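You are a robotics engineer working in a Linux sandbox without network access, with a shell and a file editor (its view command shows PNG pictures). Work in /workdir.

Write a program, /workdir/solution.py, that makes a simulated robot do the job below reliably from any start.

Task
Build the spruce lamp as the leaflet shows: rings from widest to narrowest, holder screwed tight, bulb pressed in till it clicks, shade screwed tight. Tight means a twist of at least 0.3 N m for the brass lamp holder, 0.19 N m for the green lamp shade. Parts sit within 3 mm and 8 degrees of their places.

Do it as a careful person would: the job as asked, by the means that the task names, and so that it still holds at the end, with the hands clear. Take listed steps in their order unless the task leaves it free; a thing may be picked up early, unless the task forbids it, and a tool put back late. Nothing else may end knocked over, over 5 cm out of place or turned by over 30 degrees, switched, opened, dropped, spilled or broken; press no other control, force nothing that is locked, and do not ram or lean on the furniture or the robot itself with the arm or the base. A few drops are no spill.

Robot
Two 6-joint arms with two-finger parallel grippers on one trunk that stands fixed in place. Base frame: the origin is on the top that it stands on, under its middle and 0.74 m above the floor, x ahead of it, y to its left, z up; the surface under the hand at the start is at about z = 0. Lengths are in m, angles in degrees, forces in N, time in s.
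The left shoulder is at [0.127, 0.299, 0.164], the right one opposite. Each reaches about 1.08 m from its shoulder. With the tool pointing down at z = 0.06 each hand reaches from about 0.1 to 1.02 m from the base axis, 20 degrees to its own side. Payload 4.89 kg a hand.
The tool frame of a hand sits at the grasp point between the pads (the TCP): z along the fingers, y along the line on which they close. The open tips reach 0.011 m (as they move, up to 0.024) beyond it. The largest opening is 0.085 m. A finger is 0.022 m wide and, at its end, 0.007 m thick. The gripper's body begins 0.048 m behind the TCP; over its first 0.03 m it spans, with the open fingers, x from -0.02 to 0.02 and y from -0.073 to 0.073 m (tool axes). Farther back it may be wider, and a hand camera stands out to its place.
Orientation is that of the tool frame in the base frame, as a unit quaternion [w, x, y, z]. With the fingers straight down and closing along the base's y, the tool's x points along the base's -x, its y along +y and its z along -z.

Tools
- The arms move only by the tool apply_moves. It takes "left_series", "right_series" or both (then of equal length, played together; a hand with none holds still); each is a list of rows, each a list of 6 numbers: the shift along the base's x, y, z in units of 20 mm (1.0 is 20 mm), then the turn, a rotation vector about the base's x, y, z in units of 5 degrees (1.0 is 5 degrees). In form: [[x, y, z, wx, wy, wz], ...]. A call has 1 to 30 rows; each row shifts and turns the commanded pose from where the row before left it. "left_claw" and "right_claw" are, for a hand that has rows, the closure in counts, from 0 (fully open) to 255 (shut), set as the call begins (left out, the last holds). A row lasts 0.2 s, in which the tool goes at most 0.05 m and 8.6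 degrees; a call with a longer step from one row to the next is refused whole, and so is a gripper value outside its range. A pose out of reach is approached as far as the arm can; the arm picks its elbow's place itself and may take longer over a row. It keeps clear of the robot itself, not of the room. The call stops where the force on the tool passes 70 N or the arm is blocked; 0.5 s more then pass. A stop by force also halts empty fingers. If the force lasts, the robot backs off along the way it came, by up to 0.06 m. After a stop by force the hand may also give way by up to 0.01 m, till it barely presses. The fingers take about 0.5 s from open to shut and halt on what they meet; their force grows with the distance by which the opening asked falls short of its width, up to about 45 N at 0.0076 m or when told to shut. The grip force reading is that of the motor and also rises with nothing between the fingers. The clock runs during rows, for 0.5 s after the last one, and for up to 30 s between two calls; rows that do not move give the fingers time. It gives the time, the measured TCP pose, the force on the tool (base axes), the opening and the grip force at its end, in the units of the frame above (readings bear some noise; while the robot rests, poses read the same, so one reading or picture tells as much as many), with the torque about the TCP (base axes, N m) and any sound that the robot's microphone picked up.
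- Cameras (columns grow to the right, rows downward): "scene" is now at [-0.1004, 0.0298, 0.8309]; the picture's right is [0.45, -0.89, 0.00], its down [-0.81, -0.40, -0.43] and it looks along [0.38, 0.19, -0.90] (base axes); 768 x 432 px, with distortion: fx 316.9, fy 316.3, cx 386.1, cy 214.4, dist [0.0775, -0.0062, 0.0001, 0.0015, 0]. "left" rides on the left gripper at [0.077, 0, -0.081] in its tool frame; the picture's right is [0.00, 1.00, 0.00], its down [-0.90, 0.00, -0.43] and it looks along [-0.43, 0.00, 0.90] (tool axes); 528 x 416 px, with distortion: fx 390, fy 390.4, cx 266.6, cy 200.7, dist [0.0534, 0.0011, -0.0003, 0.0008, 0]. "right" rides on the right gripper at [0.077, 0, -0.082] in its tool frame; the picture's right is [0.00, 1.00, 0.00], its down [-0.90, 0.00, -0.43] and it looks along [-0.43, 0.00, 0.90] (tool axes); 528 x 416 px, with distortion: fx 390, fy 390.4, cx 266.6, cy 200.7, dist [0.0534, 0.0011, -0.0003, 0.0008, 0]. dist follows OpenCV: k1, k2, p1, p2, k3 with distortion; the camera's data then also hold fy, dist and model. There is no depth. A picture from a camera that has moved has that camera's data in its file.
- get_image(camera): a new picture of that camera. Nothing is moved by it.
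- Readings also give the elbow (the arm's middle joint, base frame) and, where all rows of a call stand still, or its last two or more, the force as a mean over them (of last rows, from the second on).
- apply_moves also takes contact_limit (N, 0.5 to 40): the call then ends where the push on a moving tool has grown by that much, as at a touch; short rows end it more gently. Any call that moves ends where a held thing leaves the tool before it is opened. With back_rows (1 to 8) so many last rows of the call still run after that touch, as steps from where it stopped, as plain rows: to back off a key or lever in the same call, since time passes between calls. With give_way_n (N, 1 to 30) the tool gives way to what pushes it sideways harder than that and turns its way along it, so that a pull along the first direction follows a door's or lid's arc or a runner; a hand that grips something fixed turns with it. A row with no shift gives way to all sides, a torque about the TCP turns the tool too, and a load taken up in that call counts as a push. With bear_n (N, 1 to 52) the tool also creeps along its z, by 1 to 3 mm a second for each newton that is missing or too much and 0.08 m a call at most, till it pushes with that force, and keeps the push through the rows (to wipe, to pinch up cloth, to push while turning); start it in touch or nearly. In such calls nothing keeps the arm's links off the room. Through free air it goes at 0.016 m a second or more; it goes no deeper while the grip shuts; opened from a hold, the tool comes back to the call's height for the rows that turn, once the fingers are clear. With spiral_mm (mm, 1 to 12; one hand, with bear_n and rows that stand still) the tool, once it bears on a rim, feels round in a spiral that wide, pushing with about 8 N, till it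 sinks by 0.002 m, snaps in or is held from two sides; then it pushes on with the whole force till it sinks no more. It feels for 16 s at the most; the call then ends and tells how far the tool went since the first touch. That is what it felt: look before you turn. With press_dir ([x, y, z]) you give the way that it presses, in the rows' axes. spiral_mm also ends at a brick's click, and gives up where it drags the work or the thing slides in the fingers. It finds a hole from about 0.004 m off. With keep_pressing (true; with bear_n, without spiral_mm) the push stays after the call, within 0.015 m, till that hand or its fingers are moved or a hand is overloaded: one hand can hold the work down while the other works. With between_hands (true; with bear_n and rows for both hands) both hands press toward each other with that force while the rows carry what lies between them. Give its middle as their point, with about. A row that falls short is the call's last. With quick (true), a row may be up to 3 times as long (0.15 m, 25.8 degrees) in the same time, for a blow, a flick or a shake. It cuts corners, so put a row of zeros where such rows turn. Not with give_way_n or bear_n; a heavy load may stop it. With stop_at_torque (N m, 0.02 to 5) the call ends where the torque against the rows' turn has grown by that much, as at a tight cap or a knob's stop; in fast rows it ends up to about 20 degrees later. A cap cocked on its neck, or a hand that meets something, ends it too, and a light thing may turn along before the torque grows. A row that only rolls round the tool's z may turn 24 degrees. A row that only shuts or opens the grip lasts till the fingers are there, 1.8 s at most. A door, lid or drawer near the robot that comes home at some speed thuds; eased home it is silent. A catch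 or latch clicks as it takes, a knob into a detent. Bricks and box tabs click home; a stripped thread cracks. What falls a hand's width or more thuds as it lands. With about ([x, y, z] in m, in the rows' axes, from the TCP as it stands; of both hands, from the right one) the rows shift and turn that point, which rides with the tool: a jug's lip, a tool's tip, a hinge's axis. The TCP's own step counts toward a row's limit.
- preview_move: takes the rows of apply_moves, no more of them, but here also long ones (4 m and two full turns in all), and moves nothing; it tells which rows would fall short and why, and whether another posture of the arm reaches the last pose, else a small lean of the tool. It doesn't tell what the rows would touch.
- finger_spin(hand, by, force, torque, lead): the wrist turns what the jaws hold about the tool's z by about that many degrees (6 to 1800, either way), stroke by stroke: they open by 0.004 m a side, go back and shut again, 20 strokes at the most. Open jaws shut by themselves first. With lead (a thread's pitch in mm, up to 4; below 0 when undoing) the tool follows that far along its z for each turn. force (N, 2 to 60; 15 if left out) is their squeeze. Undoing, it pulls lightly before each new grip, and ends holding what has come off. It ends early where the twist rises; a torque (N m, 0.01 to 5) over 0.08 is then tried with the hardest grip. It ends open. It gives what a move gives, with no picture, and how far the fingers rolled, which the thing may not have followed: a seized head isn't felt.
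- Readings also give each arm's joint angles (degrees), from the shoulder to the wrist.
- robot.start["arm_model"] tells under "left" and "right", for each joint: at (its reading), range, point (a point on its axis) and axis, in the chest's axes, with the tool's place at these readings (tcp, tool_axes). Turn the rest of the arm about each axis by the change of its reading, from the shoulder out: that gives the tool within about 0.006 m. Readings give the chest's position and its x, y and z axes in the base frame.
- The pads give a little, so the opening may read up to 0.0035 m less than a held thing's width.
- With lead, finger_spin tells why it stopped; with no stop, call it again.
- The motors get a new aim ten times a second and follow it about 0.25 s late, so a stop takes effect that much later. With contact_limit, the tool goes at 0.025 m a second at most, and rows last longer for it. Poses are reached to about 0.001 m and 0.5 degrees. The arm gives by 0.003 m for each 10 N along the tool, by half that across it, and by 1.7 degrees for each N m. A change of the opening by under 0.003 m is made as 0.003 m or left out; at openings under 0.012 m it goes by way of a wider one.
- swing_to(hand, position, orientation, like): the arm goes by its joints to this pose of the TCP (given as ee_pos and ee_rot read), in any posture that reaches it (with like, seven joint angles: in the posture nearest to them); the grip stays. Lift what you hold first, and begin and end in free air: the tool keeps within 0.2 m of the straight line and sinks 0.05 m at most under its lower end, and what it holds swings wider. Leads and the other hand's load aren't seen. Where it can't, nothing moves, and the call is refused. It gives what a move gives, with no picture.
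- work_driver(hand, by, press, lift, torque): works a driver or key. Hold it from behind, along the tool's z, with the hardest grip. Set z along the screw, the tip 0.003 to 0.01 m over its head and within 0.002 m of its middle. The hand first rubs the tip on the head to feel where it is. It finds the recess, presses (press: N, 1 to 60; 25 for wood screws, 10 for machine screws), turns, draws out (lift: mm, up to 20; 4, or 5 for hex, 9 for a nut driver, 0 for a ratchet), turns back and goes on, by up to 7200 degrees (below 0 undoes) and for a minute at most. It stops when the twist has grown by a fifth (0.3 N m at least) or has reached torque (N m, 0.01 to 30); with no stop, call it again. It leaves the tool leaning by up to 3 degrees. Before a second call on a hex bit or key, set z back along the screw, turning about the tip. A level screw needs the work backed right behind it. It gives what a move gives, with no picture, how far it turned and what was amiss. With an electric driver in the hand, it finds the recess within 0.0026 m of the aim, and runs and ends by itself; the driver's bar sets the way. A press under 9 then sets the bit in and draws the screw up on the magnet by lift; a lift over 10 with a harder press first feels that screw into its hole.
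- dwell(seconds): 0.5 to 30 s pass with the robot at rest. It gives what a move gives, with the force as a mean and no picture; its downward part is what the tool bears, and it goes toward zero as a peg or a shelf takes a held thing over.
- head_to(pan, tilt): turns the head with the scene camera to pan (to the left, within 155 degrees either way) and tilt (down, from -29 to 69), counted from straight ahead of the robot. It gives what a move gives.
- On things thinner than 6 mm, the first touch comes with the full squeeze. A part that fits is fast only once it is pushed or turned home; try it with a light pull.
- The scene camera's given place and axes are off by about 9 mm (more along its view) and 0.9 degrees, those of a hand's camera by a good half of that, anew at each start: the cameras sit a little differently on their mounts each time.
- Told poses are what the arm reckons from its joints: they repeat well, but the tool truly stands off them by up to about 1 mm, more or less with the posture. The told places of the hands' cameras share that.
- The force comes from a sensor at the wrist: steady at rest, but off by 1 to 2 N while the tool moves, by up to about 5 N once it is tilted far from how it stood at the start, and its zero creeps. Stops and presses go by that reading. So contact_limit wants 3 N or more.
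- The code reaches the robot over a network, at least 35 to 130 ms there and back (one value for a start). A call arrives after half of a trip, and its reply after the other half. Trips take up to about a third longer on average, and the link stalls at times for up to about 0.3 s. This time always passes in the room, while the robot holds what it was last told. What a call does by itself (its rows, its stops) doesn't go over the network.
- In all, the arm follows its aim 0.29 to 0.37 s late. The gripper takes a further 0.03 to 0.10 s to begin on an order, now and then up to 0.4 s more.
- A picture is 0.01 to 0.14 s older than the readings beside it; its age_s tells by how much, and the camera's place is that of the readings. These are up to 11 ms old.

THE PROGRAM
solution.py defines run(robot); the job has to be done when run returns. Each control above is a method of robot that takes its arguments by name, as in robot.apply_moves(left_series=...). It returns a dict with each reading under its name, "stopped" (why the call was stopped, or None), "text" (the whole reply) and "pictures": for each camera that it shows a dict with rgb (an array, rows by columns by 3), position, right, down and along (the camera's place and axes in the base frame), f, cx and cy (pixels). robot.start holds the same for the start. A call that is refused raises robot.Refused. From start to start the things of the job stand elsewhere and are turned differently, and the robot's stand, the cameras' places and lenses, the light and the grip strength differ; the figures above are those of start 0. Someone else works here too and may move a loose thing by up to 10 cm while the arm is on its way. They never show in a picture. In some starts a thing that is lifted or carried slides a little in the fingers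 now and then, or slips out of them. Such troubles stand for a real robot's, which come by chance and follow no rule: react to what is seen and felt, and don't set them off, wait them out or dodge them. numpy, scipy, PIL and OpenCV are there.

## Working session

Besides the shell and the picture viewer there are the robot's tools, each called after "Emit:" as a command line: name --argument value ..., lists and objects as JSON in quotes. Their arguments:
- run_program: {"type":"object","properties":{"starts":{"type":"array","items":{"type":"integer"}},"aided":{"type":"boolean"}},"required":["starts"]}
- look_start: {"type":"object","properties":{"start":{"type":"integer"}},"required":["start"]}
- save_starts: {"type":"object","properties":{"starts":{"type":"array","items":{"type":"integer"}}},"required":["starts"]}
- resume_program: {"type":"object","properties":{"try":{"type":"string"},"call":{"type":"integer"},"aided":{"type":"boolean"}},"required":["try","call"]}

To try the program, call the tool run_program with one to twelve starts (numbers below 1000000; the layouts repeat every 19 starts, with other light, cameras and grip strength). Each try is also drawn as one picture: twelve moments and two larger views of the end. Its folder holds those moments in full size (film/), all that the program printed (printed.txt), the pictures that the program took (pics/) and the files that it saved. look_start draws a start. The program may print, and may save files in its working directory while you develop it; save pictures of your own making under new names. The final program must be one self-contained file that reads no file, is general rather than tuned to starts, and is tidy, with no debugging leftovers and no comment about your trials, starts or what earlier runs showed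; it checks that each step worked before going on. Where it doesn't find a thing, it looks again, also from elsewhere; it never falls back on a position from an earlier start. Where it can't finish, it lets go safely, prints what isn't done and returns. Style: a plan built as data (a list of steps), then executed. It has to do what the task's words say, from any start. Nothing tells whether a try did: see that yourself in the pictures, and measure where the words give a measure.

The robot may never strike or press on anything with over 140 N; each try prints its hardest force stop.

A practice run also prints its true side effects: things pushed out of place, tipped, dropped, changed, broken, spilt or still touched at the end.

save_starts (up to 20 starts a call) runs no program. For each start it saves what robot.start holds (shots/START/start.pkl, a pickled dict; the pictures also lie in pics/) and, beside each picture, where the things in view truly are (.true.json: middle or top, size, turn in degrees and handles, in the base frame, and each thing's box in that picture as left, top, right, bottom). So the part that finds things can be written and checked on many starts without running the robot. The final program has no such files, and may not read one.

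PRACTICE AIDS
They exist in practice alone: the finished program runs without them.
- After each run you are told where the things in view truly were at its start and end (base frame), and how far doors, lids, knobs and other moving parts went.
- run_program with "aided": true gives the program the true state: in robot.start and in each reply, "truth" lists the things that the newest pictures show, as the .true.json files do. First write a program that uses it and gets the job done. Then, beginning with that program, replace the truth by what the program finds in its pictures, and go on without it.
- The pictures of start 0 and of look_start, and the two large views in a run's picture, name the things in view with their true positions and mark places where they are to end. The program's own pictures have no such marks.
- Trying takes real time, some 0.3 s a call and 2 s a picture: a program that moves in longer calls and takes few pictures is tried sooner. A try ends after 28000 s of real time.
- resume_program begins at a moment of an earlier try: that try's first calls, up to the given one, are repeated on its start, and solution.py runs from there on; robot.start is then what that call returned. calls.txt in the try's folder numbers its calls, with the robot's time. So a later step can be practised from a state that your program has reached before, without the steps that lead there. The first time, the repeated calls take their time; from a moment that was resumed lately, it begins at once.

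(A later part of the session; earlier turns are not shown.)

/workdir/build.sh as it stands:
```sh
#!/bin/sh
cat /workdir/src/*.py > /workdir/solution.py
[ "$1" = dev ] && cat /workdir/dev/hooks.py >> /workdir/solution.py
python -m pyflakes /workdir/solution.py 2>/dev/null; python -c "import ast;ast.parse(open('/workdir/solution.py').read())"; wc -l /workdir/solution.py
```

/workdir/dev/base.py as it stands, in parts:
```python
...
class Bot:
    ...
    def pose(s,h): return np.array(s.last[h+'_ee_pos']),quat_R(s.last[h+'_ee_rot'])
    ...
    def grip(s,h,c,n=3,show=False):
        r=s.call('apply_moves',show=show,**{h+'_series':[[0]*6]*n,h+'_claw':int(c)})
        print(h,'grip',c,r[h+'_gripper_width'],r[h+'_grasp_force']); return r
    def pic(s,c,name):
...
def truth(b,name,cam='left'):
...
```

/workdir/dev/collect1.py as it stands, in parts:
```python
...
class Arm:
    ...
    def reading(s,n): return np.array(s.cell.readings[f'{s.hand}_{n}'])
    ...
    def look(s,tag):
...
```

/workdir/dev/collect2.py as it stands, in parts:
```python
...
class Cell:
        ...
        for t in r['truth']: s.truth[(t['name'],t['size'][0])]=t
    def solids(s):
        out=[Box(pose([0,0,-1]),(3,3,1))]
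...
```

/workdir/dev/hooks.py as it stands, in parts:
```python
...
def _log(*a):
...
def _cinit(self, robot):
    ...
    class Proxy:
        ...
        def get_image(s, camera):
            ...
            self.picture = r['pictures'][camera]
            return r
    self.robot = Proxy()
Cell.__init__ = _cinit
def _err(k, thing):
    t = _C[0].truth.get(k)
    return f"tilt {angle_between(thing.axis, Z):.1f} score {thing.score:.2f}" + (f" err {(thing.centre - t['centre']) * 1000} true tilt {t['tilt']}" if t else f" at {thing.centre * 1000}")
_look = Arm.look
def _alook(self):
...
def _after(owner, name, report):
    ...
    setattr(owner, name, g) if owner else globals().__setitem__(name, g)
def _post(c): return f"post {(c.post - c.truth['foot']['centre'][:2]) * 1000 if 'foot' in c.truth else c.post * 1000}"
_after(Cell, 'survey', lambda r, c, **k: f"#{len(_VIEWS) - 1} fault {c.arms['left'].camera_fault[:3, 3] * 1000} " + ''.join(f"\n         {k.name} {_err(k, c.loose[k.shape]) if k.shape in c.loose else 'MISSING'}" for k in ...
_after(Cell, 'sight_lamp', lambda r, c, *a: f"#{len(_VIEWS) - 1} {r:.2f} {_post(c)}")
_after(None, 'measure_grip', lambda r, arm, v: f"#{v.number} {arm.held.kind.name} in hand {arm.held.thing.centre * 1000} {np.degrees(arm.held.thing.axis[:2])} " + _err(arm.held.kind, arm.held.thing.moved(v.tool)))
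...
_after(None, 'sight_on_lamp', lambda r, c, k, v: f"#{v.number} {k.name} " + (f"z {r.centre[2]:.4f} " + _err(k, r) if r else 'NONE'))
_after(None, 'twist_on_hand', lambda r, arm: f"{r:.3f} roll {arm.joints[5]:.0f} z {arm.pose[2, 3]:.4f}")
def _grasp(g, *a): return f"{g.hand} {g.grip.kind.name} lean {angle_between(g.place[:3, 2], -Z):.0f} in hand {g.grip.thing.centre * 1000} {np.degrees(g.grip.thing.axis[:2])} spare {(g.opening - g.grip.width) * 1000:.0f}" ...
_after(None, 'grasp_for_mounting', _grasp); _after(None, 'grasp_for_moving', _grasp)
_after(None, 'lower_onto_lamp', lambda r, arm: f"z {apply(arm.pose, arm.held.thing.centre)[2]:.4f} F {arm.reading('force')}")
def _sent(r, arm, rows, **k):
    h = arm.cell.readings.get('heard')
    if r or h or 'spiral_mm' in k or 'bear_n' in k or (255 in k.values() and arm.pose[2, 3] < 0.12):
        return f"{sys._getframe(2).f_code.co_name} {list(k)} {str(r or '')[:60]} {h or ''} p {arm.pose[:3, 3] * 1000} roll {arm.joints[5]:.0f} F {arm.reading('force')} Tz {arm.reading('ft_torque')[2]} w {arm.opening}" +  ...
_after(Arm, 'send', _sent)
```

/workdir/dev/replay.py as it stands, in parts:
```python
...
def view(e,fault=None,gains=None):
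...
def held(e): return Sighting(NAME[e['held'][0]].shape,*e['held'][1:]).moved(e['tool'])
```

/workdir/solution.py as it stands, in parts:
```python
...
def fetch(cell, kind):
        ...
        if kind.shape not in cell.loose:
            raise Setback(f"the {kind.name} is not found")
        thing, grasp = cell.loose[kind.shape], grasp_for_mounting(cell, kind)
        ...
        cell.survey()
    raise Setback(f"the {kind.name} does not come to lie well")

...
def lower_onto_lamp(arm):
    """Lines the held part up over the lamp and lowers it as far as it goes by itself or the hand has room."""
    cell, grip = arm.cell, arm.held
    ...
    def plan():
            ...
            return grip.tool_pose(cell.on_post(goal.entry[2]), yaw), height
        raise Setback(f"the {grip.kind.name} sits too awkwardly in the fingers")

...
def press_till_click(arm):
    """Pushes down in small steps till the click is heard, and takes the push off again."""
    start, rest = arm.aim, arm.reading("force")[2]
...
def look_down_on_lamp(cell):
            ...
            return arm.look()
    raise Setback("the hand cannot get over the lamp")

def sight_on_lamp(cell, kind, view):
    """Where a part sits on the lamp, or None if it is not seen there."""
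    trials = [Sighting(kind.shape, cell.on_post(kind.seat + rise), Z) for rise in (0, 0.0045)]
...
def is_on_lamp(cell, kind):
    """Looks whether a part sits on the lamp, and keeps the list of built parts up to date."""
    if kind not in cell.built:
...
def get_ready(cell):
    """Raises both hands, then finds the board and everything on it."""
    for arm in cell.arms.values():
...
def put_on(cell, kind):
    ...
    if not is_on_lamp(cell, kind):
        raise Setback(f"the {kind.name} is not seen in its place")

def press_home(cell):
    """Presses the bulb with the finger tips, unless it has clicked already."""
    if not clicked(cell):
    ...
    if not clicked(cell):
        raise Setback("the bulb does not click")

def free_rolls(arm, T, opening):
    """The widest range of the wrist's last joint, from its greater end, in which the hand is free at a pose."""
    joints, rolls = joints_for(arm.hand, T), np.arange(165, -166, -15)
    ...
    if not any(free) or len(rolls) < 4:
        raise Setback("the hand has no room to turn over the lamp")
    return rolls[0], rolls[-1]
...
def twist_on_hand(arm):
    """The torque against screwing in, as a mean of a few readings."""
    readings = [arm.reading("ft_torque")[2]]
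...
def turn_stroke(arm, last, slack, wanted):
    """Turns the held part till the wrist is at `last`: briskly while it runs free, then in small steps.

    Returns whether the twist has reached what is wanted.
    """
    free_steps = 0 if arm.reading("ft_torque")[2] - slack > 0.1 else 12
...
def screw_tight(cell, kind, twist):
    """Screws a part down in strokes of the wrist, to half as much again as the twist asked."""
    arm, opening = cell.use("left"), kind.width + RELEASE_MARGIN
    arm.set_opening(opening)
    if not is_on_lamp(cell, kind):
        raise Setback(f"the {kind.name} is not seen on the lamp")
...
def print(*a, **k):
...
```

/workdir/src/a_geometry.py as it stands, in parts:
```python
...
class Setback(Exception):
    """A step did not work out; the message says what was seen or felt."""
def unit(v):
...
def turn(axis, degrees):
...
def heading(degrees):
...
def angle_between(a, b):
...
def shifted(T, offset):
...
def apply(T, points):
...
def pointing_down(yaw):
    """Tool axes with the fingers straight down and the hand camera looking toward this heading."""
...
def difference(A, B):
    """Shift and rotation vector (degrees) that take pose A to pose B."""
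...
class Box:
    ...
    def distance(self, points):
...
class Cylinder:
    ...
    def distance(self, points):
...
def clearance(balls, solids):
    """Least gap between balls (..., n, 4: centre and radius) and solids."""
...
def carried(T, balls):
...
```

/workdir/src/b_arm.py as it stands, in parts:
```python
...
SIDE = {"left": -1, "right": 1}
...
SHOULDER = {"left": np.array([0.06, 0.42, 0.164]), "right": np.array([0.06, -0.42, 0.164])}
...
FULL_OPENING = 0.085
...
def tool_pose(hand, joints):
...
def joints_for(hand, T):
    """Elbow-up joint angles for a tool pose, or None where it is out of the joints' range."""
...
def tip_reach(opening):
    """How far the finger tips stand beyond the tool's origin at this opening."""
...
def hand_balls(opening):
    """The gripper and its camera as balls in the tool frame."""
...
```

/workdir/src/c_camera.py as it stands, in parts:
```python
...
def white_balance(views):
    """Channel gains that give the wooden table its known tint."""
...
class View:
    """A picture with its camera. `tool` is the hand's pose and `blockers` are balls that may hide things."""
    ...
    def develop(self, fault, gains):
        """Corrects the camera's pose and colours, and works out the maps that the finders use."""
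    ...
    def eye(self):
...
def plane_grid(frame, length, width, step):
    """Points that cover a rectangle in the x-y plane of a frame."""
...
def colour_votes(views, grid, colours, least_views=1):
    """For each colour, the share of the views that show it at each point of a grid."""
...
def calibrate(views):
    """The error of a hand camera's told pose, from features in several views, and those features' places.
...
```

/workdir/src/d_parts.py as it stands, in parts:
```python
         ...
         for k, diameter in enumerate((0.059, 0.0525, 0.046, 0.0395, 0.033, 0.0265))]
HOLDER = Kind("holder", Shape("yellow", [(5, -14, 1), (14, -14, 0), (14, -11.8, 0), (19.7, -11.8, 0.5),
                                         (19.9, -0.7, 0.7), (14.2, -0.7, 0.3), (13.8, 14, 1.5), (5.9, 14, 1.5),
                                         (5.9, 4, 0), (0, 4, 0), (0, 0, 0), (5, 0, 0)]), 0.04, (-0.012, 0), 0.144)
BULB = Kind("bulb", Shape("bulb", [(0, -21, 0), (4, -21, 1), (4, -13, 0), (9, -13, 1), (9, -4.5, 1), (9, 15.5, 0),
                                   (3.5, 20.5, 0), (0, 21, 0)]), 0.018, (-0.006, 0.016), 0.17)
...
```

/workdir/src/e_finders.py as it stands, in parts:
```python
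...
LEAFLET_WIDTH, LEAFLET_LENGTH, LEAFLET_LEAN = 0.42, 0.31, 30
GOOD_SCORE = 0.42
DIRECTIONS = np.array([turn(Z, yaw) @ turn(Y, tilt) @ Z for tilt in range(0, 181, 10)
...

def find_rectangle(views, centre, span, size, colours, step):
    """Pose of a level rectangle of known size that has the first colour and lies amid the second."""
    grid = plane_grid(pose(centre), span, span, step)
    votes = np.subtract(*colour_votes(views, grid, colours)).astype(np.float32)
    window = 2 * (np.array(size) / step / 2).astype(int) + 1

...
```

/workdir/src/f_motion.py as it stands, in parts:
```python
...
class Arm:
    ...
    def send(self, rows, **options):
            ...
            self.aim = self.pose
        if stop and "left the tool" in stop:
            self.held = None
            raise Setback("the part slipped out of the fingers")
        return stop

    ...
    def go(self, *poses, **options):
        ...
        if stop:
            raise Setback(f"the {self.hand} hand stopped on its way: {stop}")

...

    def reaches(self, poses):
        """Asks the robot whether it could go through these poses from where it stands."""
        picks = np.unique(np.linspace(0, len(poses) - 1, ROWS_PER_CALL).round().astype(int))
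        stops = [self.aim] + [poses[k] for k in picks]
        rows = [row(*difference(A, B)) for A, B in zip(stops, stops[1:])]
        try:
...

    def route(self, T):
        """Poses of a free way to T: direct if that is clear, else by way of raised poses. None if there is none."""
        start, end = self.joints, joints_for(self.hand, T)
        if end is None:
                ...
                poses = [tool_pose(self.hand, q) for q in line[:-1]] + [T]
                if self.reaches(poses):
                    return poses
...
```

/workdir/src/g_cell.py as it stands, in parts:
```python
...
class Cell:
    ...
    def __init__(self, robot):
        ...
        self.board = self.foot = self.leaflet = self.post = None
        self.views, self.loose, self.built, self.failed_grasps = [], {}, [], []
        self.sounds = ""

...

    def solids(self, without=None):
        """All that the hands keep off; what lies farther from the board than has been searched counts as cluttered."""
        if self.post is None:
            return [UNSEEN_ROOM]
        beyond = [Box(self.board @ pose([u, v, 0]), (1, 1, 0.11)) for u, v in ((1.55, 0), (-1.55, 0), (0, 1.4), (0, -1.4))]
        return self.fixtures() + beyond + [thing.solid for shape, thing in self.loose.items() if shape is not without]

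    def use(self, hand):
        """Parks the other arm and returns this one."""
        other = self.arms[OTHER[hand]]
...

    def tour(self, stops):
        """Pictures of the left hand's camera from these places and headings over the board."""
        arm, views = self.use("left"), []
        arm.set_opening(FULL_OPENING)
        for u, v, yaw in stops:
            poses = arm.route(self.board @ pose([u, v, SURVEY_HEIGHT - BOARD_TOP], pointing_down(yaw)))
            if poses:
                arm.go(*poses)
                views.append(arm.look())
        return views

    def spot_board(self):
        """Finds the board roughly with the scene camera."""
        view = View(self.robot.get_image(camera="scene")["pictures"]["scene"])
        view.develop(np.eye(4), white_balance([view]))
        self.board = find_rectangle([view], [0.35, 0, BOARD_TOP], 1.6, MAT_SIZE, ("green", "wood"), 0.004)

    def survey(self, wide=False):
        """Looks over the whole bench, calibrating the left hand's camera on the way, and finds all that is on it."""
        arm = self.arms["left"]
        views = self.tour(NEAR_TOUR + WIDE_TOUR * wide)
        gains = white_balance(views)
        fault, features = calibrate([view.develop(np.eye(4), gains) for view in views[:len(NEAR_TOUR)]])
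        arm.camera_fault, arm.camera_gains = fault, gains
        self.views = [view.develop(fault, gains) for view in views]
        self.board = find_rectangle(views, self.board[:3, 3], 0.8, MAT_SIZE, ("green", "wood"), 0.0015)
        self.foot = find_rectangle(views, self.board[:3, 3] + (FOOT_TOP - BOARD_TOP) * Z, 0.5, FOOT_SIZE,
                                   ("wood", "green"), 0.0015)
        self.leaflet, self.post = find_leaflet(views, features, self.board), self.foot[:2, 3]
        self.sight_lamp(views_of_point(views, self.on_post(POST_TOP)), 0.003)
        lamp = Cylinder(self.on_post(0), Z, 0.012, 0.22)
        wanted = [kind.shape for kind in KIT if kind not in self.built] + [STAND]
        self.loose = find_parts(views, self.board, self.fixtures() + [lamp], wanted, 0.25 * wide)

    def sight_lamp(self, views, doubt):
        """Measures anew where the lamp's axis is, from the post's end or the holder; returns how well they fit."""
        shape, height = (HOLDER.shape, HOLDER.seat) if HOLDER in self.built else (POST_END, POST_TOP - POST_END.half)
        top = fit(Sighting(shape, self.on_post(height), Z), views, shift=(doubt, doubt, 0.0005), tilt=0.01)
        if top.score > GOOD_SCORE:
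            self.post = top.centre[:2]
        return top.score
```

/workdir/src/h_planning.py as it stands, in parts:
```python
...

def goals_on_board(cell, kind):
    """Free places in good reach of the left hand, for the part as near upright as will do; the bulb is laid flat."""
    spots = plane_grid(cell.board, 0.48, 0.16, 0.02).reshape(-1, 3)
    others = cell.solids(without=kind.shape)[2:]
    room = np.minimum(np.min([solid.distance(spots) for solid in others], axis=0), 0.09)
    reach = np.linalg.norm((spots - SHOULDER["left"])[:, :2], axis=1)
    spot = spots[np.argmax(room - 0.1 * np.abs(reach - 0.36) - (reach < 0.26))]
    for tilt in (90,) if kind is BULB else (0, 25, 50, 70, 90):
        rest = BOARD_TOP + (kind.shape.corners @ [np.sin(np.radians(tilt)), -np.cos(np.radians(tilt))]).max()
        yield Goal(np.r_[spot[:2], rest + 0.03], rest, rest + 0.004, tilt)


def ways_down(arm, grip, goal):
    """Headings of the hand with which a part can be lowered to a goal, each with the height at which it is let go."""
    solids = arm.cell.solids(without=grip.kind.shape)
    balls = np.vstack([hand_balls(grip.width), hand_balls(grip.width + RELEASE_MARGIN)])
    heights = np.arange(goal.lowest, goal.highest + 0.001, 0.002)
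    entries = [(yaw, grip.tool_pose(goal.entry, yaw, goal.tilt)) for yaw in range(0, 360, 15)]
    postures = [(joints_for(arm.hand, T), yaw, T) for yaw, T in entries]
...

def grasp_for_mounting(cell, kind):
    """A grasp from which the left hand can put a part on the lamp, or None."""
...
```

View /workdir/m.png

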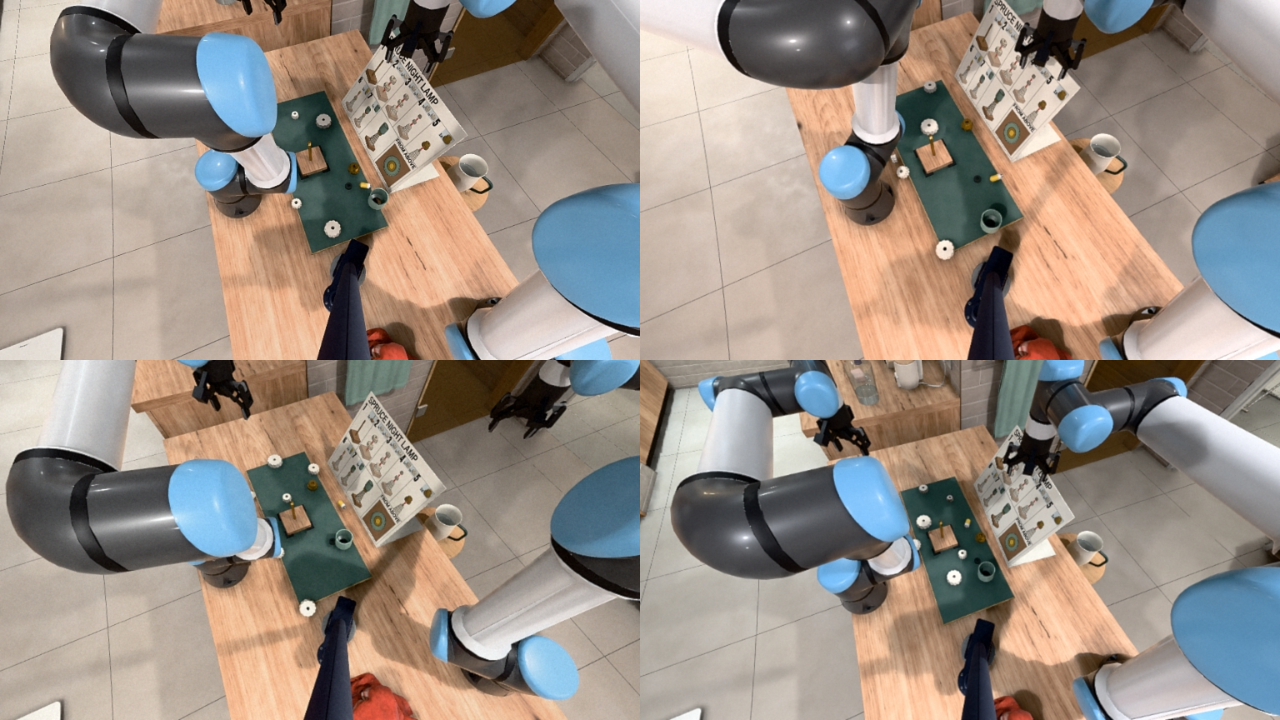

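```bash
cd /workdir && git init -q 2>/dev/null; cp -r src src_v1 && python - <<'E'
import re
def sub(f,a,b,n=1):
    p=f'/workdir/src/{f}.py'; s=open(p).read(); assert s.count(a)==n,(f,a,s.count(a)); open(p,'w').write(s.replace(a,b))
def block(f,start,end,new):
    p=f'/workdir/src/{f}.py'; s=open(p).read(); i=s.index(start); j=s.index(end,i+1) if end else len(s); open(p,'w').write(s[:i]+new+s[j:])
open('/workdir/dev/ed.py','w').write('''def sub(f,a,b,n=1):
    p=f'/workdir/src/{f}.py' if '/' not in f else f; s=open(p).read(); assert s.count(a)==n,(f,a,s.count(a)); open(p,'w').write(s.replace(a,b))
def block(f,start,end,new):
    p=f'/workdir/src/{f}.py' if '/' not in f else f; s=open(p).read(); i=s.index(start); j=s.index(end,i+1) if end else len(s); open(p,'w').write(s[:i]+new+s[j:])
''')
# ---- finders
sub('e_finders','''def find_rectangle(views, centre, span, size, colours, step):
    """Pose of a level rectangle of known size that has the first colour and lies amid the second."""
    grid = plane_grid(pose(centre), span, span, step)
    votes = np.subtract(*colour_votes(views, grid, colours)).astype(np.float32)
''','''def find_rectangle(views, region, size, colours, step):
    """Pose of a level rectangle of known size, within a box, that has the first colour and lies amid the second."""
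    span = 2 * np.hypot(*region.half[:2])
    grid = plane_grid(pose(region.place[:3, 3]), span, span, step)
    votes = np.where(region.distance(grid) < 0, np.subtract(*colour_votes(views, grid, colours)), -1).astype(np.float32)
''')
# ---- cell
block('g_cell','    def solids(','    def use(','''    def solids(self, without=None):
        """All that the hands keep off; what lies farther from the board than is searched counts as cluttered."""
        if self.post is None:
            return [UNSEEN_ROOM]
        beyond = [Box(self.board @ pose([u, v, 0]), (1, 1, 0.11))
                  for u, v in ((1.6, 0), (-1.6, 0), (0, 1.45), (0, -1.45))]
        return self.fixtures() + beyond + [thing.solid for shape, thing in self.loose.items() if shape is not without]

''')
block('g_cell','    def tour(','    def sight_lamp(','''    def tour(self, stops):
        """Pictures of the left hand's camera from about these places over the board; no two tours are alike."""
        arm, views = self.use("left"), []
        arm.set_opening(FULL_OPENING)
        aside = 0.025 * (self.tours > 0) * heading(137 * self.tours)
        self.tours += 1
        for u, v, yaw in stops:
            poses = arm.route(self.board @ pose(aside + [u, v, SURVEY_HEIGHT - BOARD_TOP], pointing_down(yaw)))
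            if poses:
                arm.go(*poses)
                views.append(arm.look())
        if len(views) < 4:
            raise Setback("the hand camera cannot get over the board")
        return views

    def map_bench(self):
        """Finds the board, the foot with its post and the leaflet, and calibrates the left hand's camera on the way."""
        scene = View(self.robot.get_image(camera="scene")["pictures"]["scene"])
        scene.develop(np.eye(4), white_balance([scene]))
        in_reach = Box(pose([0.35, 0, BOARD_TOP]), (0.7, 0.9, 1))
        self.board = find_rectangle([scene], in_reach, MAT_SIZE, ("green", "wood"), 0.004)
        arm, views = self.arms["left"], self.tour(NEAR_TOUR)
        gains = white_balance(views)
        fault, features = calibrate([view.develop(np.eye(4), gains) for view in views])
        arm.camera_fault, arm.camera_gains = fault, gains
        views = [view.develop(fault, gains) for view in views]
        self.board = find_rectangle(views, Box(self.board, (0.38, 0.21, 1)), MAT_SIZE, ("green", "wood"), 0.0015)
        over_board = Box(shifted(self.board, (FOOT_TOP - BOARD_TOP) * Z), (*np.divide(MAT_SIZE, 2), 1))
        self.foot = find_rectangle(views, over_board, FOOT_SIZE, ("wood", "green"), 0.0015)
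        self.leaflet, self.post = find_leaflet(views, features, self.board), self.foot[:2, 3]
        if self.sight_lamp(views_of_point(views, self.on_post(POST_TOP)), 0.003) < GOOD_SCORE:
            self.post = None
            raise Setback("the post is not seen on the foot")
        return views

    def find_loose(self, views, margin=0.0):
        """Finds the parts that are not on the lamp yet."""
        lamp = Cylinder(self.on_post(0), Z, 0.012, 0.22)
        wanted = [kind.shape for kind in KIT if kind not in self.built] + [STAND]
        found = find_parts(views, self.board, self.fixtures() + [lamp], wanted, margin)
        self.loose = {shape: thing for shape, thing in found.items() if lamp.distance(thing.centre) > 0}

    def survey(self, wide=False):
        """Looks over the board again, or over the board and the table around it."""
        self.find_loose(self.tour(NEAR_TOUR + WIDE_TOUR * wide), 0.25 * wide)

''')
sub('g_cell','''        self.views, self.loose, self.built, self.failed_grasps = [], {}, [], []
        self.sounds = ""''','''        self.loose, self.built, self.failed_grasps = {}, [], []
        self.sounds, self.tours = "", 0''')
# ---- motion
sub('f_motion','''        if stop and "left the tool" in stop:
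            self.held = None
            raise Setback("the part slipped out of the fingers")
''','''        if self.held and ("left the tool" in (stop or "") or self.opening < 0.004):
            name, self.held = self.held.kind.name, None
            raise Setback(f"the {name} slipped out of the fingers")
''')
sub('f_motion','''    def reaches(self, poses):
        """Asks the robot whether it could go through these poses from where it stands."""
        picks = np.unique(np.linspace(0, len(poses) - 1, ROWS_PER_CALL).round().astype(int))
        stops = [self.aim] + [poses[k] for k in picks]
''','''    def reaches(self, poses, onward):
        """Asks the robot whether it could go along a way from where it stands, and then through further poses."""
        picks = np.unique(np.linspace(0, len(poses) - 1, ROWS_PER_CALL - len(onward)).round().astype(int))
        stops = [self.aim, *[poses[k] for k in picks], *onward]
''')
sub('f_motion','''    def route(self, T):
        """Poses of a free way to T: direct if that is clear, else by way of raised poses. None if there is none."""
''','''    def route(self, T, onward=()):
        """Poses of a free way to T: direct if that is clear, else by way of raised poses.

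        None if there is no way, or if the arm could not go on from T through the `onward` poses.
        """
''')
sub('f_motion','if self.reaches(poses):','if self.reaches(poses, onward):')
sub('f_motion','''stopped on its way: {stop}")''','''stopped on its way: {stop.split(';')[0]}")''')
# ---- planning
block('h_planning','def goals_on_board(','def ways_down(','''def goals_on_board(cell, kind):
    """Free places in good reach of the left hand, for the part as near upright as will do; the bulb is laid flat."""
    spots = plane_grid(cell.board, 0.48, 0.16, 0.02).reshape(-1, 3)
    others = cell.solids(without=kind.shape)[2:]
    room = np.minimum(np.min([solid.distance(spots) for solid in others], axis=0), 0.09)
    reach = np.linalg.norm((spots - SHOULDER["left"])[:, :2], axis=1)
    merit = np.where((reach > 0.25) & (room > kind.shape.radius + 0.015), room - 0.1 * np.abs(reach - 0.36), -1)
    chosen = []
    while merit.max() > -1 and len(chosen) < 4:
        chosen.append(spots[merit.argmax()])
        merit[np.linalg.norm(spots - chosen[-1], axis=1) < 0.07] = -1
    for tilt in (90,) if kind is BULB else (0, 25, 50, 70, 90):
        rest = BOARD_TOP + (kind.shape.corners @ [np.sin(np.radians(tilt)), -np.cos(np.radians(tilt))]).max()
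        for spot in chosen:
            yield Goal(np.r_[spot[:2], rest + 0.03], rest, rest + 0.004, tilt)


''')
block('h_planning','def grasp_for_mounting(',None,'''def grasps_for_mounting(cell, kind):
    """The grasps from which the left hand can put a part on the lamp."""
    good = (grasp for cost, grasp in islice(grasps(cell, "left", kind), 40) if cost < 4.5)
    return (grasp for grasp in good if serves(cell, grasp, goal_on_lamp(cell, kind)))


def grasps_for_moving(cell, kind):
    """The grasps with which either hand can bring a part into a better place or turn it over."""
    ranked = sorted([(cost + 0.5 * (hand == "right"), grasp) for hand in SIDE
                     for cost, grasp in islice(grasps(cell, hand, kind), 40)], key=lambda entry: entry[0])
    untried = {number: grasp for number, (_, grasp) in enumerate(ranked)}
    for goal in goals_on_board(cell, kind):
        for number in list(untried):
            if serves(cell, untried[number], goal):
                yield untried.pop(number)


''')
E
sed -n 1,10p src/i_skills.py >/dev/null; grep -n "preview\|fall short" runs/015_start5/calls.txt | head -3; sed -n 1,6p runs/015_start5/calls.txt
```

```text
4:4 3.0 s preview_move
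7:7 7.9 s preview_move
10:10 12.6 s preview_move
1 1.1 s apply_moves
2 2.4 s apply_moves
3 2.6 s get_image
4 3.0 s preview_move
5 6.8 s apply_moves
6 7.7 s apply_moves
```

```bash
cd /workdir && cat > src/i_skills.py <<'E'
# ----------------------------------------------------------------------------- handling the parts

TOUCH = 6.0
LIFT = 0.06
DOWNWARD = [0, 0, -1]


def approach(cell, candidates):
    """Brings a hand before the first of these grasps that it can get to; returns that grasp, or None."""
    for grasp in candidates:
        arm = cell.use(grasp.hand)
        if abs(arm.opening - grasp.opening) > 0.002:
            arm.set_opening(grasp.opening)
        onward = [backed_off(grasp.place, STANDOFF / 2), grasp.place, shifted(grasp.place, LIFT * Z)]
        poses = arm.route(backed_off(grasp.place, STANDOFF), onward)
        if poses:
            arm.go(*poses)
            return grasp
    return None


def measure_grip(arm, view):
    """Notes how the held part sits in the fingers, if a picture shows that plainly.

    One picture says little about depth, so a part is taken to have slid only downward unless that fits much worse.
    """
    believed = arm.held.thing.moved(view.tool)

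    def refit(slide, swing, shift, tilt):
        trial = Sighting(believed.shape, believed.centre - slide * Z, turn(view.tool[:3, 1], swing) @ believed.axis)
        return fit(trial, [view], (0.005, 0.003, 0.002, 0.0015, 0.001, 0.001), shift, tilt, held=True)

    slid = [refit(slide, 0, (0.0004, 0.0004, 0.002), 1.5) for slide in (0, 0.004, 0.008)]
    swung = [refit(slide, swing, 0.004, 20) for slide in (0, 0.006) for swing in (0, 15, -15)]
    merits = [thing.score + bonus for thing, bonus in zip(slid + swung, [0.1, 0.08, 0.08] + [0] * 6)]
    if max(merits) > GOOD_SCORE:
        arm.held.thing = (slid + swung)[np.argmax(merits)].moved(np.linalg.inv(view.tool))


def close_on(arm, kind, width):
    arm.set_opening(0)
    if abs(arm.opening + 0.0008 - width) > 0.003:
        raise Setback(f"the fingers closed to {arm.opening:.4f} m, which is not the width of {kind.name}")


def pick(cell, grasp):
    """Takes the loose part that the hand has approached and lifts it; returns the arm that holds it."""
    arm, kind = cell.arms[grasp.hand], grasp.grip.kind
    thing = cell.loose[kind.shape]
    cell.failed_grasps.append(grasp.place)
    if grasp.hand == "left":
        again = fit(thing, [arm.look()], shift=0.002, tilt=5)
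        if again.score < FAINT_SCORE or np.linalg.norm(again.centre - thing.centre) > 0.005:
            raise Setback(f"{kind.name} is no longer where it was seen")
    arm.go(grasp.place, step=0.005, contact_limit=TOUCH)
    close_on(arm, kind, grasp.grip.width)
    del cell.loose[kind.shape]
    arm.held, arm.picked_at = Grip(kind, thing.moved(np.linalg.inv(arm.pose)), grasp.grip.width), grasp.place
    arm.held.thing.centre[1] = 0
    arm.go(shifted(grasp.place, LIFT * Z), step=0.015)
    if grasp.hand == "left":
        measure_grip(arm, arm.look())
    cell.failed_grasps.clear()
    return arm


def release(arm):
    arm.let_go(arm.held.width + RELEASE_MARGIN)
    arm.go(backed_off(arm.aim, 0.06), step=0.015)


def ways_to_put_down(arm):
    """Upper and lower tool poses that put the held part on a free place; last, back where it was taken."""
    for goal in goals_on_board(arm.cell, arm.held.kind):
        for yaw, height in ways_down(arm, arm.held, goal):
            entry = arm.held.tool_pose(goal.entry, yaw, goal.tilt)
            yield entry, shifted(entry, (height - 0.001 - goal.entry[2]) * Z)
    yield shifted(arm.picked_at, LIFT * Z), arm.picked_at


def set_down(arm):
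    for entry, end in ways_to_put_down(arm):
        poses = arm.route(entry, [end, backed_off(end, 0.06)])
        if poses:
            arm.go(*poses)
            arm.follow([end], step=0.003, contact_limit=TOUCH)
            return release(arm)
    raise Setback(f"there is no place to put {arm.held.kind.name} down")


def sweep_clear(cell, thing):
    """Rolls a low part away from the board's edge between the open fingers; returns whether there was room to."""
    arm, opening = cell.use("left"), 2 * thing.shape.radius + 0.016
    away = unit(np.cross(thing.axis, Z))
    away *= np.sign(np.subtract(*cell.fixtures()[1].distance(thing.centre + 0.005 * np.array([away, -away]))))
    arm.set_opening(opening)
    for y in (away, -away):
        start = pose(np.r_[thing.centre[:2], BOARD_TOP + 0.002 + tip_reach(opening)], np.c_[np.cross(y, -Z), y, -Z])
        end = shifted(start, 0.022 * away)
        free = all(arm.fits(joints_for("left", T), arm.balls, cell.solids(thing.shape), 0.001) for T in (start, end))
        poses = free and arm.route(backed_off(start, STANDOFF), [start, end])
        if poses:
            arm.go(*poses)
            arm.go(start, end, shifted(end, -0.004 * away), step=0.004, contact_limit=TOUCH)
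            arm.go(backed_off(arm.aim, STANDOFF))
            return True
    return False


def rearrange(cell, kind):
    """Brings a part that lies awkwardly into a better place; where no hand can get at it, its nearest neighbour."""
    thing = cell.loose[kind.shape]
    by_edge = kind is BULB and thing.centre[2] < BOARD_TOP and clearance(thing.rims, cell.fixtures()[1:2]) < 0.016
    if by_edge and sweep_clear(cell, thing):
        return
    kinds = [other for other in KIT if other.shape in cell.loose]
    for other in sorted(kinds, key=lambda other: np.linalg.norm(cell.loose[other.shape].centre - thing.centre))[:2]:
        grasp = approach(cell, grasps_for_moving(cell, other))
        if grasp:
            return set_down(pick(cell, grasp))
    raise Setback(f"no hand can get at {kind.name}")


def fetch(cell, kind):
    """Gets a part into the left hand, held so that it can be mounted."""
    for _ in range(4):
        if kind.shape not in cell.loose:
            cell.survey(wide=True)
        if kind.shape not in cell.loose:
            raise Setback(f"{kind.name} is not found")
        grasp = approach(cell, grasps_for_mounting(cell, kind))
        if grasp:
            return pick(cell, grasp)
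        rearrange(cell, kind)
        cell.survey()
    raise Setback(f"{kind.name} does not come to lie well")


def look_past_part(arm, axes):
    """Measures the held part and the top of the lamp in one picture."""
    cell = arm.cell
    for distance in (0.13, 0.16, 0.2, 0.25):
        in_sight = np.array([0.077, 0, -0.08]) + distance * turn(Y, -13) @ Z
        T = pose(cell.on_post(min(cell.lamp_top(), HOLDER.seat + HOLDER.shape.half)) - axes @ in_sight, axes)
        poses = arm.fits(joints_for(arm.hand, T), arm.balls, cell.solids(), 0.012) and arm.route(T)
        if poses:
            arm.go(*poses)
            view = arm.look()
            cell.sight_lamp([view], 0.001)
            return measure_grip(arm, view)


def lower_onto_lamp(arm):
    """Lines the held part up over the lamp and lowers it as far as it goes by itself or the hand has room."""
    cell, grip = arm.cell, arm.held
    goal = goal_on_lamp(cell, grip.kind)

    def plan():
        for yaw, height in ways_down(arm, grip, goal):
            return grip.tool_pose(cell.on_post(goal.entry[2]), yaw), height
        raise Setback(f"{grip.kind.name} sits too awkwardly in the fingers")

    def short_by():
        return apply(arm.pose, grip.thing.centre)[2] - goal.highest

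    look_past_part(arm, plan()[0][:3, :3])
    arm.travel(shifted(plan()[0], 0.02 * Z))
    measure_grip(arm, arm.look())
    entry, height = plan()
    if np.linalg.norm(difference(arm.aim, entry)[1]) > 10:
        arm.travel(shifted(entry, 0.02 * Z))
    arm.go(entry, step=0.005, contact_limit=TOUCH)
    way = goal.entry[2] - height
    steps = [shifted(entry, -depth * Z) for depth in [*np.arange(0.002, min(way, 0.013), 0.002), way]]
    if arm.follow(steps, step=0.004, contact_limit=TOUCH) and short_by() > 0.002:
        arm.send([STILL] * 2, bear_n=8, spiral_mm=4, press_dir=DOWNWARD)
    if short_by() > 0.002:
        raise Setback(f"{grip.kind.name} catches {short_by():.3f} m short of its place")


def clicked(cell):
    return "snap" in cell.sounds or "click" in cell.sounds


def press_till_click(arm):
    """Pushes down in small steps till the click is heard, and takes the push off again."""
    start, rest, pushes = arm.aim, arm.reading("force")[2], [0]
    while not clicked(arm.cell) and pushes[-1] < 46 and len(pushes) <= 20:
        arm.send([row(-0.001 * Z), STILL])
        pushes.append(arm.reading("force")[2] - rest)
    arm.go(start)
    if not clicked(arm.cell) and max(pushes) < TOUCH:
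        raise Setback("nothing resists the push on the bulb")


def hover_over_lamp(cell, aside=0.0):
    """Brings the left hand, pointing down, over the lamp or this far back from it."""
    arm = cell.use("left")
    places = [pose(cell.on_post(cell.lamp_top() + 0.07) - aside * heading(yaw), pointing_down(yaw))
              for yaw in range(0, 360, 15)]
    for T in sorted(places, key=lambda T: np.linalg.norm(difference(arm.aim, T)[1])):
        joints = joints_for("left", T)
        near = arm.fits(joints, arm.balls, cell.solids(), 0.01) and abs(joints[5] - arm.joints[5]) < 200
        poses = near and arm.route(T)
        if poses:
            arm.go(*poses)
            return arm
    raise Setback("the hand cannot get over the lamp")


def sight_on_lamp(cell, kind, view):
    """Where a part sits on the lamp, or None if it is not seen there."""
    trials = [Sighting(kind.shape, cell.on_post(kind.seat + rise), Z) for rise in (0, 0.0045)]
    thing = max([fit(trial, [view], shift=(0.0005, 0.0005, 0.003), tilt=1) for trial in trials],
                key=lambda thing: thing.score)
    return thing if thing.score > FAINT_SCORE and abs(thing.centre[2] - kind.seat - 0.002) < 0.006 else None


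def is_on_lamp(cell, kind):
    """Looks whether a part sits on the lamp, and keeps the list of built parts up to date."""
    if kind not in cell.built:
        cell.built.append(kind)
    if kind in RINGS:
        top = stack_top(hover_over_lamp(cell, 0.06).look(), cell.post)
        there = abs(top - kind.seat - kind.shape.half) < 0.006
    else:
        there = sight_on_lamp(cell, kind, hover_over_lamp(cell).look()) is not None
    if not there:
        cell.built.remove(kind)
    return there


# ----------------------------------------------------------------------------- screwing


def free_rolls(arm, T, opening):
    """The widest range of the wrist's last joint, from its greater end, in which the hand is free at a pose."""
    joints, rolls = joints_for(arm.hand, T), np.arange(165, -166, -15)
    free = [joints is not None and arm.fits(np.r_[joints[:5], roll], hand_balls(opening), arm.cell.solids(), -0.002)
            for roll in rolls]
    runs = ndimage.label(free)[0]
    rolls = rolls[runs == np.bincount(runs, free).argmax()]
    if not any(free) or len(rolls) < 4:
        raise Setback("the hand has no room to turn over the lamp")
    return rolls[0], rolls[-1]


def roll_rows(degrees, pace):
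    count = int(abs(degrees) / pace) + 1
    return [row(spin=degrees / count * Z)] * count


def grip_point(cell, kind):
    """Where the tool stands to turn a part on the lamp."""
    return cell.on_post(kind.seat + kind.band[0] + (0.008 if kind is SHADE else 0.002) + tip_reach(kind.width))


def take_hold(arm, kind, roll):
    """Rolls the open hand to this angle of the wrist and closes it on a part that sits on the lamp."""
    arm.send(roll_rows(roll - arm.joints[5], 22) + [STILL])
    upright = pointing_down(np.degrees(np.arctan2(-arm.aim[1, 0], -arm.aim[0, 0])))
    arm.go(pose(grip_point(arm.cell, kind), upright), step=0.005, contact_limit=TOUCH)
    close_on(arm, kind, kind.width)


def twist_on_hand(arm):
    """The torque against screwing in, as a mean of a few readings."""
    readings = [arm.reading("ft_torque")[2]]
    for _ in range(3):
        arm.send([STILL])
        readings.append(arm.reading("ft_torque")[2])
    return np.mean(readings)


def turn_stroke(arm, last, slack, wanted):
    """Turns the held part till the wrist is at `last`: briskly while it runs free, then in small steps.

    Returns whether the twist has reached what is wanted.
    """
    free_steps = 0 if arm.reading("ft_torque")[2] - slack > 0.1 else 12
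    for _ in range(150):
        if arm.joints[5] < last + 3:
            break
        if free_steps >= 12:
            arm.send(roll_rows(last - arm.joints[5], 12), bear_n=3, stop_at_torque=0.12)
            free_steps = 0
            continue
        arm.send([row(spin=-3 * Z)])
        twist = arm.reading("ft_torque")[2] - slack
        if twist > wanted and twist_on_hand(arm) - slack > wanted:
            return True
        free_steps = free_steps + 1 if twist < 0.08 else 0
    return False


# ----------------------------------------------------------------------------- the steps


def get_ready(cell):
    """Raises both hands, then finds the board and everything on it."""
    for arm in cell.arms.values():
        arm.go(shifted(arm.aim, max(0.35 - arm.aim[2, 3], 0) * Z))
    cell.find_loose(cell.map_bench())


def put_on(cell, kind):
    """Puts a part on the lamp, unless it is there already; the bulb is pushed home before it is let go."""
    if kind.shape not in cell.loose and is_on_lamp(cell, kind):
        return
    arm = fetch(cell, kind)
    cell.sounds = ""
    lower_onto_lamp(arm)
    if kind is BULB:
        press_till_click(arm)
    release(arm)
    if not is_on_lamp(cell, kind):
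        raise Setback(f"{kind.name} is not seen in its place")


def press_home(cell):
    """Presses the bulb with the finger tips, unless it has clicked already."""
    if not clicked(cell):
        put_on(cell, BULB)
        arm = hover_over_lamp(cell)
        arm.set_opening(0)
        touching = pose(cell.on_post(cell.lamp_top() + tip_reach(0)), arm.aim[:3, :3])
        arm.follow([touching], step=0.003, contact_limit=TOUCH)
        press_till_click(arm)
        arm.go(backed_off(arm.aim, 0.05))
    if not clicked(cell):
        raise Setback("the bulb does not click")


def screw_tight(cell, kind, twist):
    """Screws a part down in strokes of the wrist, to half as much again as the twist asked.

    One that binds early and still stands high has a crossed thread; it is turned back out for the next attempt.
    """
    put_on(cell, kind)
    arm, opening = hover_over_lamp(cell), kind.width + RELEASE_MARGIN
    arm.set_opening(opening)
    first, last = free_rolls(arm, pose(grip_point(cell, kind), arm.aim[:3, :3]), opening)
    slack, turned, tight = twist_on_hand(arm), 0.0, False
    for _ in range(int(1800 / (first - last)) + 2):
        take_hold(arm, kind, first)
        tight = turn_stroke(arm, last, slack, 1.5 * twist)
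        turned += first - arm.joints[5]
        arm.set_opening(opening)
        if tight:
            break
    arm.go(backed_off(arm.aim, 0.06), step=0.015)
    thing = sight_on_lamp(cell, kind, hover_over_lamp(cell).look())
    if thing is None or not tight:
        raise Setback(f"{kind.name} does not come tight")
    if turned < 540 and thing.centre[2] > kind.seat + 0.0025:
        for _ in range(int(turned / (first - last)) + 1):
            take_hold(arm, kind, last)
            arm.send(roll_rows(first - last, 12), bear_n=3)
            arm.set_opening(opening)
        raise Setback(f"{kind.name} binds before it is down")


def stand_clear(cell):
    for arm in cell.arms.values():
        arm.park()


def make_safe(cell):
    """Puts down what is held, loosens any other grip and gently takes the hands off everything."""
    for arm in cell.arms.values():
        if arm.held:
            centre = apply(arm.pose, arm.held.thing.centre)
            threaded = np.linalg.norm(centre[:2] - cell.post) < 0.01
            rise = max(goal_on_lamp(cell, arm.held.kind).entry[2] - centre[2], 0) * threaded + 0.02
            arm.follow([shifted(arm.aim, rise * Z)], step=0.005, contact_limit=TOUCH)
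            if arm.aim[2, 3] < 0:
                pass
            set_down(arm)
        elif clearance(carried(arm.pose, arm.balls), cell.solids()) < 0.02 or arm.pose[2, 3] < 0.12:
            if arm.reading("grasp_force") > 5:
                arm.set_opening(arm.opening + 0.012)
            arm.follow([backed_off(arm.aim, 0.06)], step=0.005, contact_limit=15)


E
python - <<'E'
import sys; sys.path.insert(0,'dev')
from ed import *
sub('i_skills','''            arm.follow([shifted(arm.aim, rise * Z)], step=0.005, contact_limit=TOUCH)
            if arm.aim[2, 3] < 0:
                pass
            set_down(arm)
''','''            if arm.follow([shifted(arm.aim, rise * Z)], step=0.005, contact_limit=15) and threaded:
                release(arm)
            else:
                set_down(arm)
''')
sub('e_finders','GOOD_SCORE = 0.42','GOOD_SCORE, FAINT_SCORE = 0.42, 0.3')
sub('d_parts','HOLDER = Kind("holder", Shape("yellow", [(5, -14, 1), (14, -14, 0), (14, -11.8, 0), (19.7, -11.8, 0.5),\n                                         (19.9, -0.7, 0.7), (14.2, -0.7, 0.3), (13.8, 14, 1.5), (5.9, 14, 1.5),\n                                         (5.9, 4, 0), (0, 4, 0), (0, 0, 0), (5, 0, 0)]), 0.04, (-0.012, 0), 0.144)',
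'''HOLDER = Kind("the holder", Shape("yellow", [
    (5, -14, 1), (14, -14, 0), (14, -11.8, 0), (19.7, -11.8, 0.5), (19.9, -0.7, 0.7), (14.2, -0.7, 0.3),
    (13.8, 14, 1.5), (5.9, 14, 1.5), (5.9, 4, 0), (0, 4, 0), (0, 0, 0), (5, 0, 0)]), 0.04, (-0.012, 0), 0.144)''')
block('d_parts','BULB = Kind(','STAND =','''BULB = Kind("the bulb", Shape("bulb", [
    (0, -21, 0), (4, -21, 1), (4, -13, 0), (9, -13, 1), (9, -4.5, 1), (9, 15.5, 0), (3.5, 20.5, 0), (0, 21, 0)]),
    0.018, (-0.006, 0.016), 0.17)
SHADE = Kind("the shade", Shape("pale", [
    (15, -30, 0.5), (20.3, -30, 0.5), (28, -15.5, 0), (28, 30, 1.5), (25.2, 30, 1.5), (25.2, -14, 0), (18, -22, 0),
    (15, -22, 0)]), 0.056, (-0.006, 0.03), 0.174)
''')
H='/workdir/dev/hooks.py'
sub(H,'''_after(Cell, 'survey', lambda r, c, **k:''','''_after(Cell, 'find_loose', lambda r, c, *a:''')
sub(H,'''''.join(f"\\n         {k.name} {_err(k, c.loose[k.shape]) if k.shape in c.loose else 'MISSING'}" for k in KIT if k not in c.built))''','''' | '.join(_short(c, k) for k in KIT if k not in c.built))''')
sub(H,'def _post(c)','''def _short(c, k):
    th, t = c.loose.get(k.shape), c.truth.get(k); n = k.name.split()[-1]
    if th is None: return f"{n} MISSING {t and (t['centre'], t['tilt'])}"
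    tilt = angle_between(th.axis, Z)
    return f"{n} {th.score:.2f}" + (f" e{np.linalg.norm(th.centre - t['centre']) * 1000:.1f}" + (f" t{tilt:.0f}/{t['tilt']}" if max(tilt, t['tilt']) > 3 else '') if t else '')
def _post(c)''')
sub(H,"_after(None, 'grasp_for_mounting', _grasp); _after(None, 'grasp_for_moving', _grasp)","""_after(None, 'approach', _grasp)
_after(None, 'set_down', lambda r, arm: f"p {arm.pose[:3, 3] * 1000} lean {angle_between(arm.pose[:3, 2], -Z):.0f}")
_after(None, 'sweep_clear', lambda r, *a: str(r))
_TZ = []
_after(None, 'turn_stroke', lambda r, arm, *a: (f"{r} roll {arm.joints[5]:.0f} z {arm.pose[2, 3]:.4f} " + ' '.join(_TZ), _TZ.clear())[0])""")
sub(H,'''_after(None, 'twist_on_hand', lambda r, arm: f"{r:.3f} roll {arm.joints[5]:.0f} z {arm.pose[2, 3]:.4f}")\n''','')
sub(H,'''    h = arm.cell.readings.get('heard')
''','''    h = arm.cell.readings.get('heard'); by = sys._getframe(2).f_code.co_name
    if by in ('turn_stroke', 'twist_on_hand') and not h:
        return _TZ.append(('.' if by[1] == 'w' else f"[{arm.joints[5]:.0f}]" if k else '') + f"{arm.reading('ft_torque')[2] * 100:.0f}")
''')
sub(H,'''            return r
    self.robot = Proxy()''','''            return r
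        def preview_move(s, **k):
            r = robot.preview_move(**k)
            if 'fall short' in r['text']: _log('PREVIEW', list(k)[0], len(list(k.values())[0]), r['text'][:150].replace('\\n', ' '))
            return r
    self.robot = Proxy()''')
E
./build.sh dev
```

```text
1712 /workdir/solution.py
```

```bash
cd /workdir && cat > dev/lint.py <<'E'
import ast,builtins,symtable,re,glob
src=''.join(open(f).read() for f in sorted(glob.glob('/workdir/src/*.py')))
top=symtable.symtable(src,'s','exec'); G={s.get_name() for s in top.get_symbols() if s.is_assigned() or s.is_imported()}|set(dir(builtins))
def walk(t):
    for s in t.get_symbols():
        if s.is_global() and s.is_referenced() and s.get_name() not in G: print('undefined',s.get_name(),'in',t.get_name())
        if t.get_type()=='function' and s.is_local() and not s.is_referenced() and not s.get_name().startswith(('_','.')) and s.get_name()!='self' and not used(t,s.get_name()): print('unused local',s.get_name(),'in',t.get_name())
    for c in t.get_children(): walk(c)
def used(t,n): return any(n in c.get_identifiers() or used(c,n) for c in t.get_children())
walk(top)
tree=ast.parse(src)
names=[n.name for n in ast.walk(tree) if isinstance(n,(ast.FunctionDef,ast.ClassDef))]+[s.get_name() for s in top.get_symbols() if s.is_assigned() or s.is_imported()]
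for n in set(names):
    if len(re.findall(r'\b'+n+r'\b',src))<2 and n not in('run',) and not n.startswith('__'): print('unused',n)
for i,l in enumerate(src.split('\n')):
    if len(l)>120: print('long',i+1,l[:60])
E
python dev/lint.py; sed -i 's#python -m pyflakes /workdir/solution.py 2>/dev/null#python /workdir/dev/lint.py#' build.sh; python - <<'E'
import sys; sys.path.insert(0,'dev')
from ed import *
sub('f_motion','        self.held = None\n\n    def reading','        self.held = self.picked_at = None\n\n    def reading')
E
./build.sh dev
```

```text
unused local balls in clearance
unused local tip in range_to_blockers
unused local side in range_to_blockers
unused local bearings in feature_matches
unused local j in feature_matches
unused local other_bearings in feature_matches
unused local places in misses
unused local circle in rims
unused local along in inscribed
unused local seed in identify
unused local radius in identify
unused local planes in identify
unused local board in find_parts
unused local shapes in find_parts
unused local margin in find_parts
unused local colour in find_parts
unused local height in route
unused local point in margin
unused local without in solids
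unused local joints in ways_down
unused local refit in measure_grip
unused local aside in hover_over_lamp
unused local cell in sight_on_lamp
unused local view in sight_on_lamp
unused local opening in free_rolls
unused local joints in free_rolls
unused local balls in clearance
unused local tip in range_to_blockers
unused local side in range_to_blockers
unused local bearings in feature_matches
unused local j in feature_matches
unused local other_bearings in feature_matches
unused local places in misses
unused local circle in rims
unused local along in inscribed
unused local seed in identify
unused local radius in identify
unused local planes in identify
unused local board in find_parts
unused local shapes in find_parts
unused local margin in find_parts
unused local colour in find_parts
unused local height in route
unused local point in margin
unused local without in solids
unused local joints in ways_down
unused local refit in measure_grip
unused local aside in hover_over_lamp
unused local cell in sight_on_lamp
unused local view in sight_on_lamp
unused local opening in free_rolls
unused local joints in free_rolls
1712 /workdir/solution.py
```

```bash
cd /workdir && sed -i '/unused local/d' dev/lint.py && ./build.sh dev
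```

```text
1712 /workdir/solution.py
```

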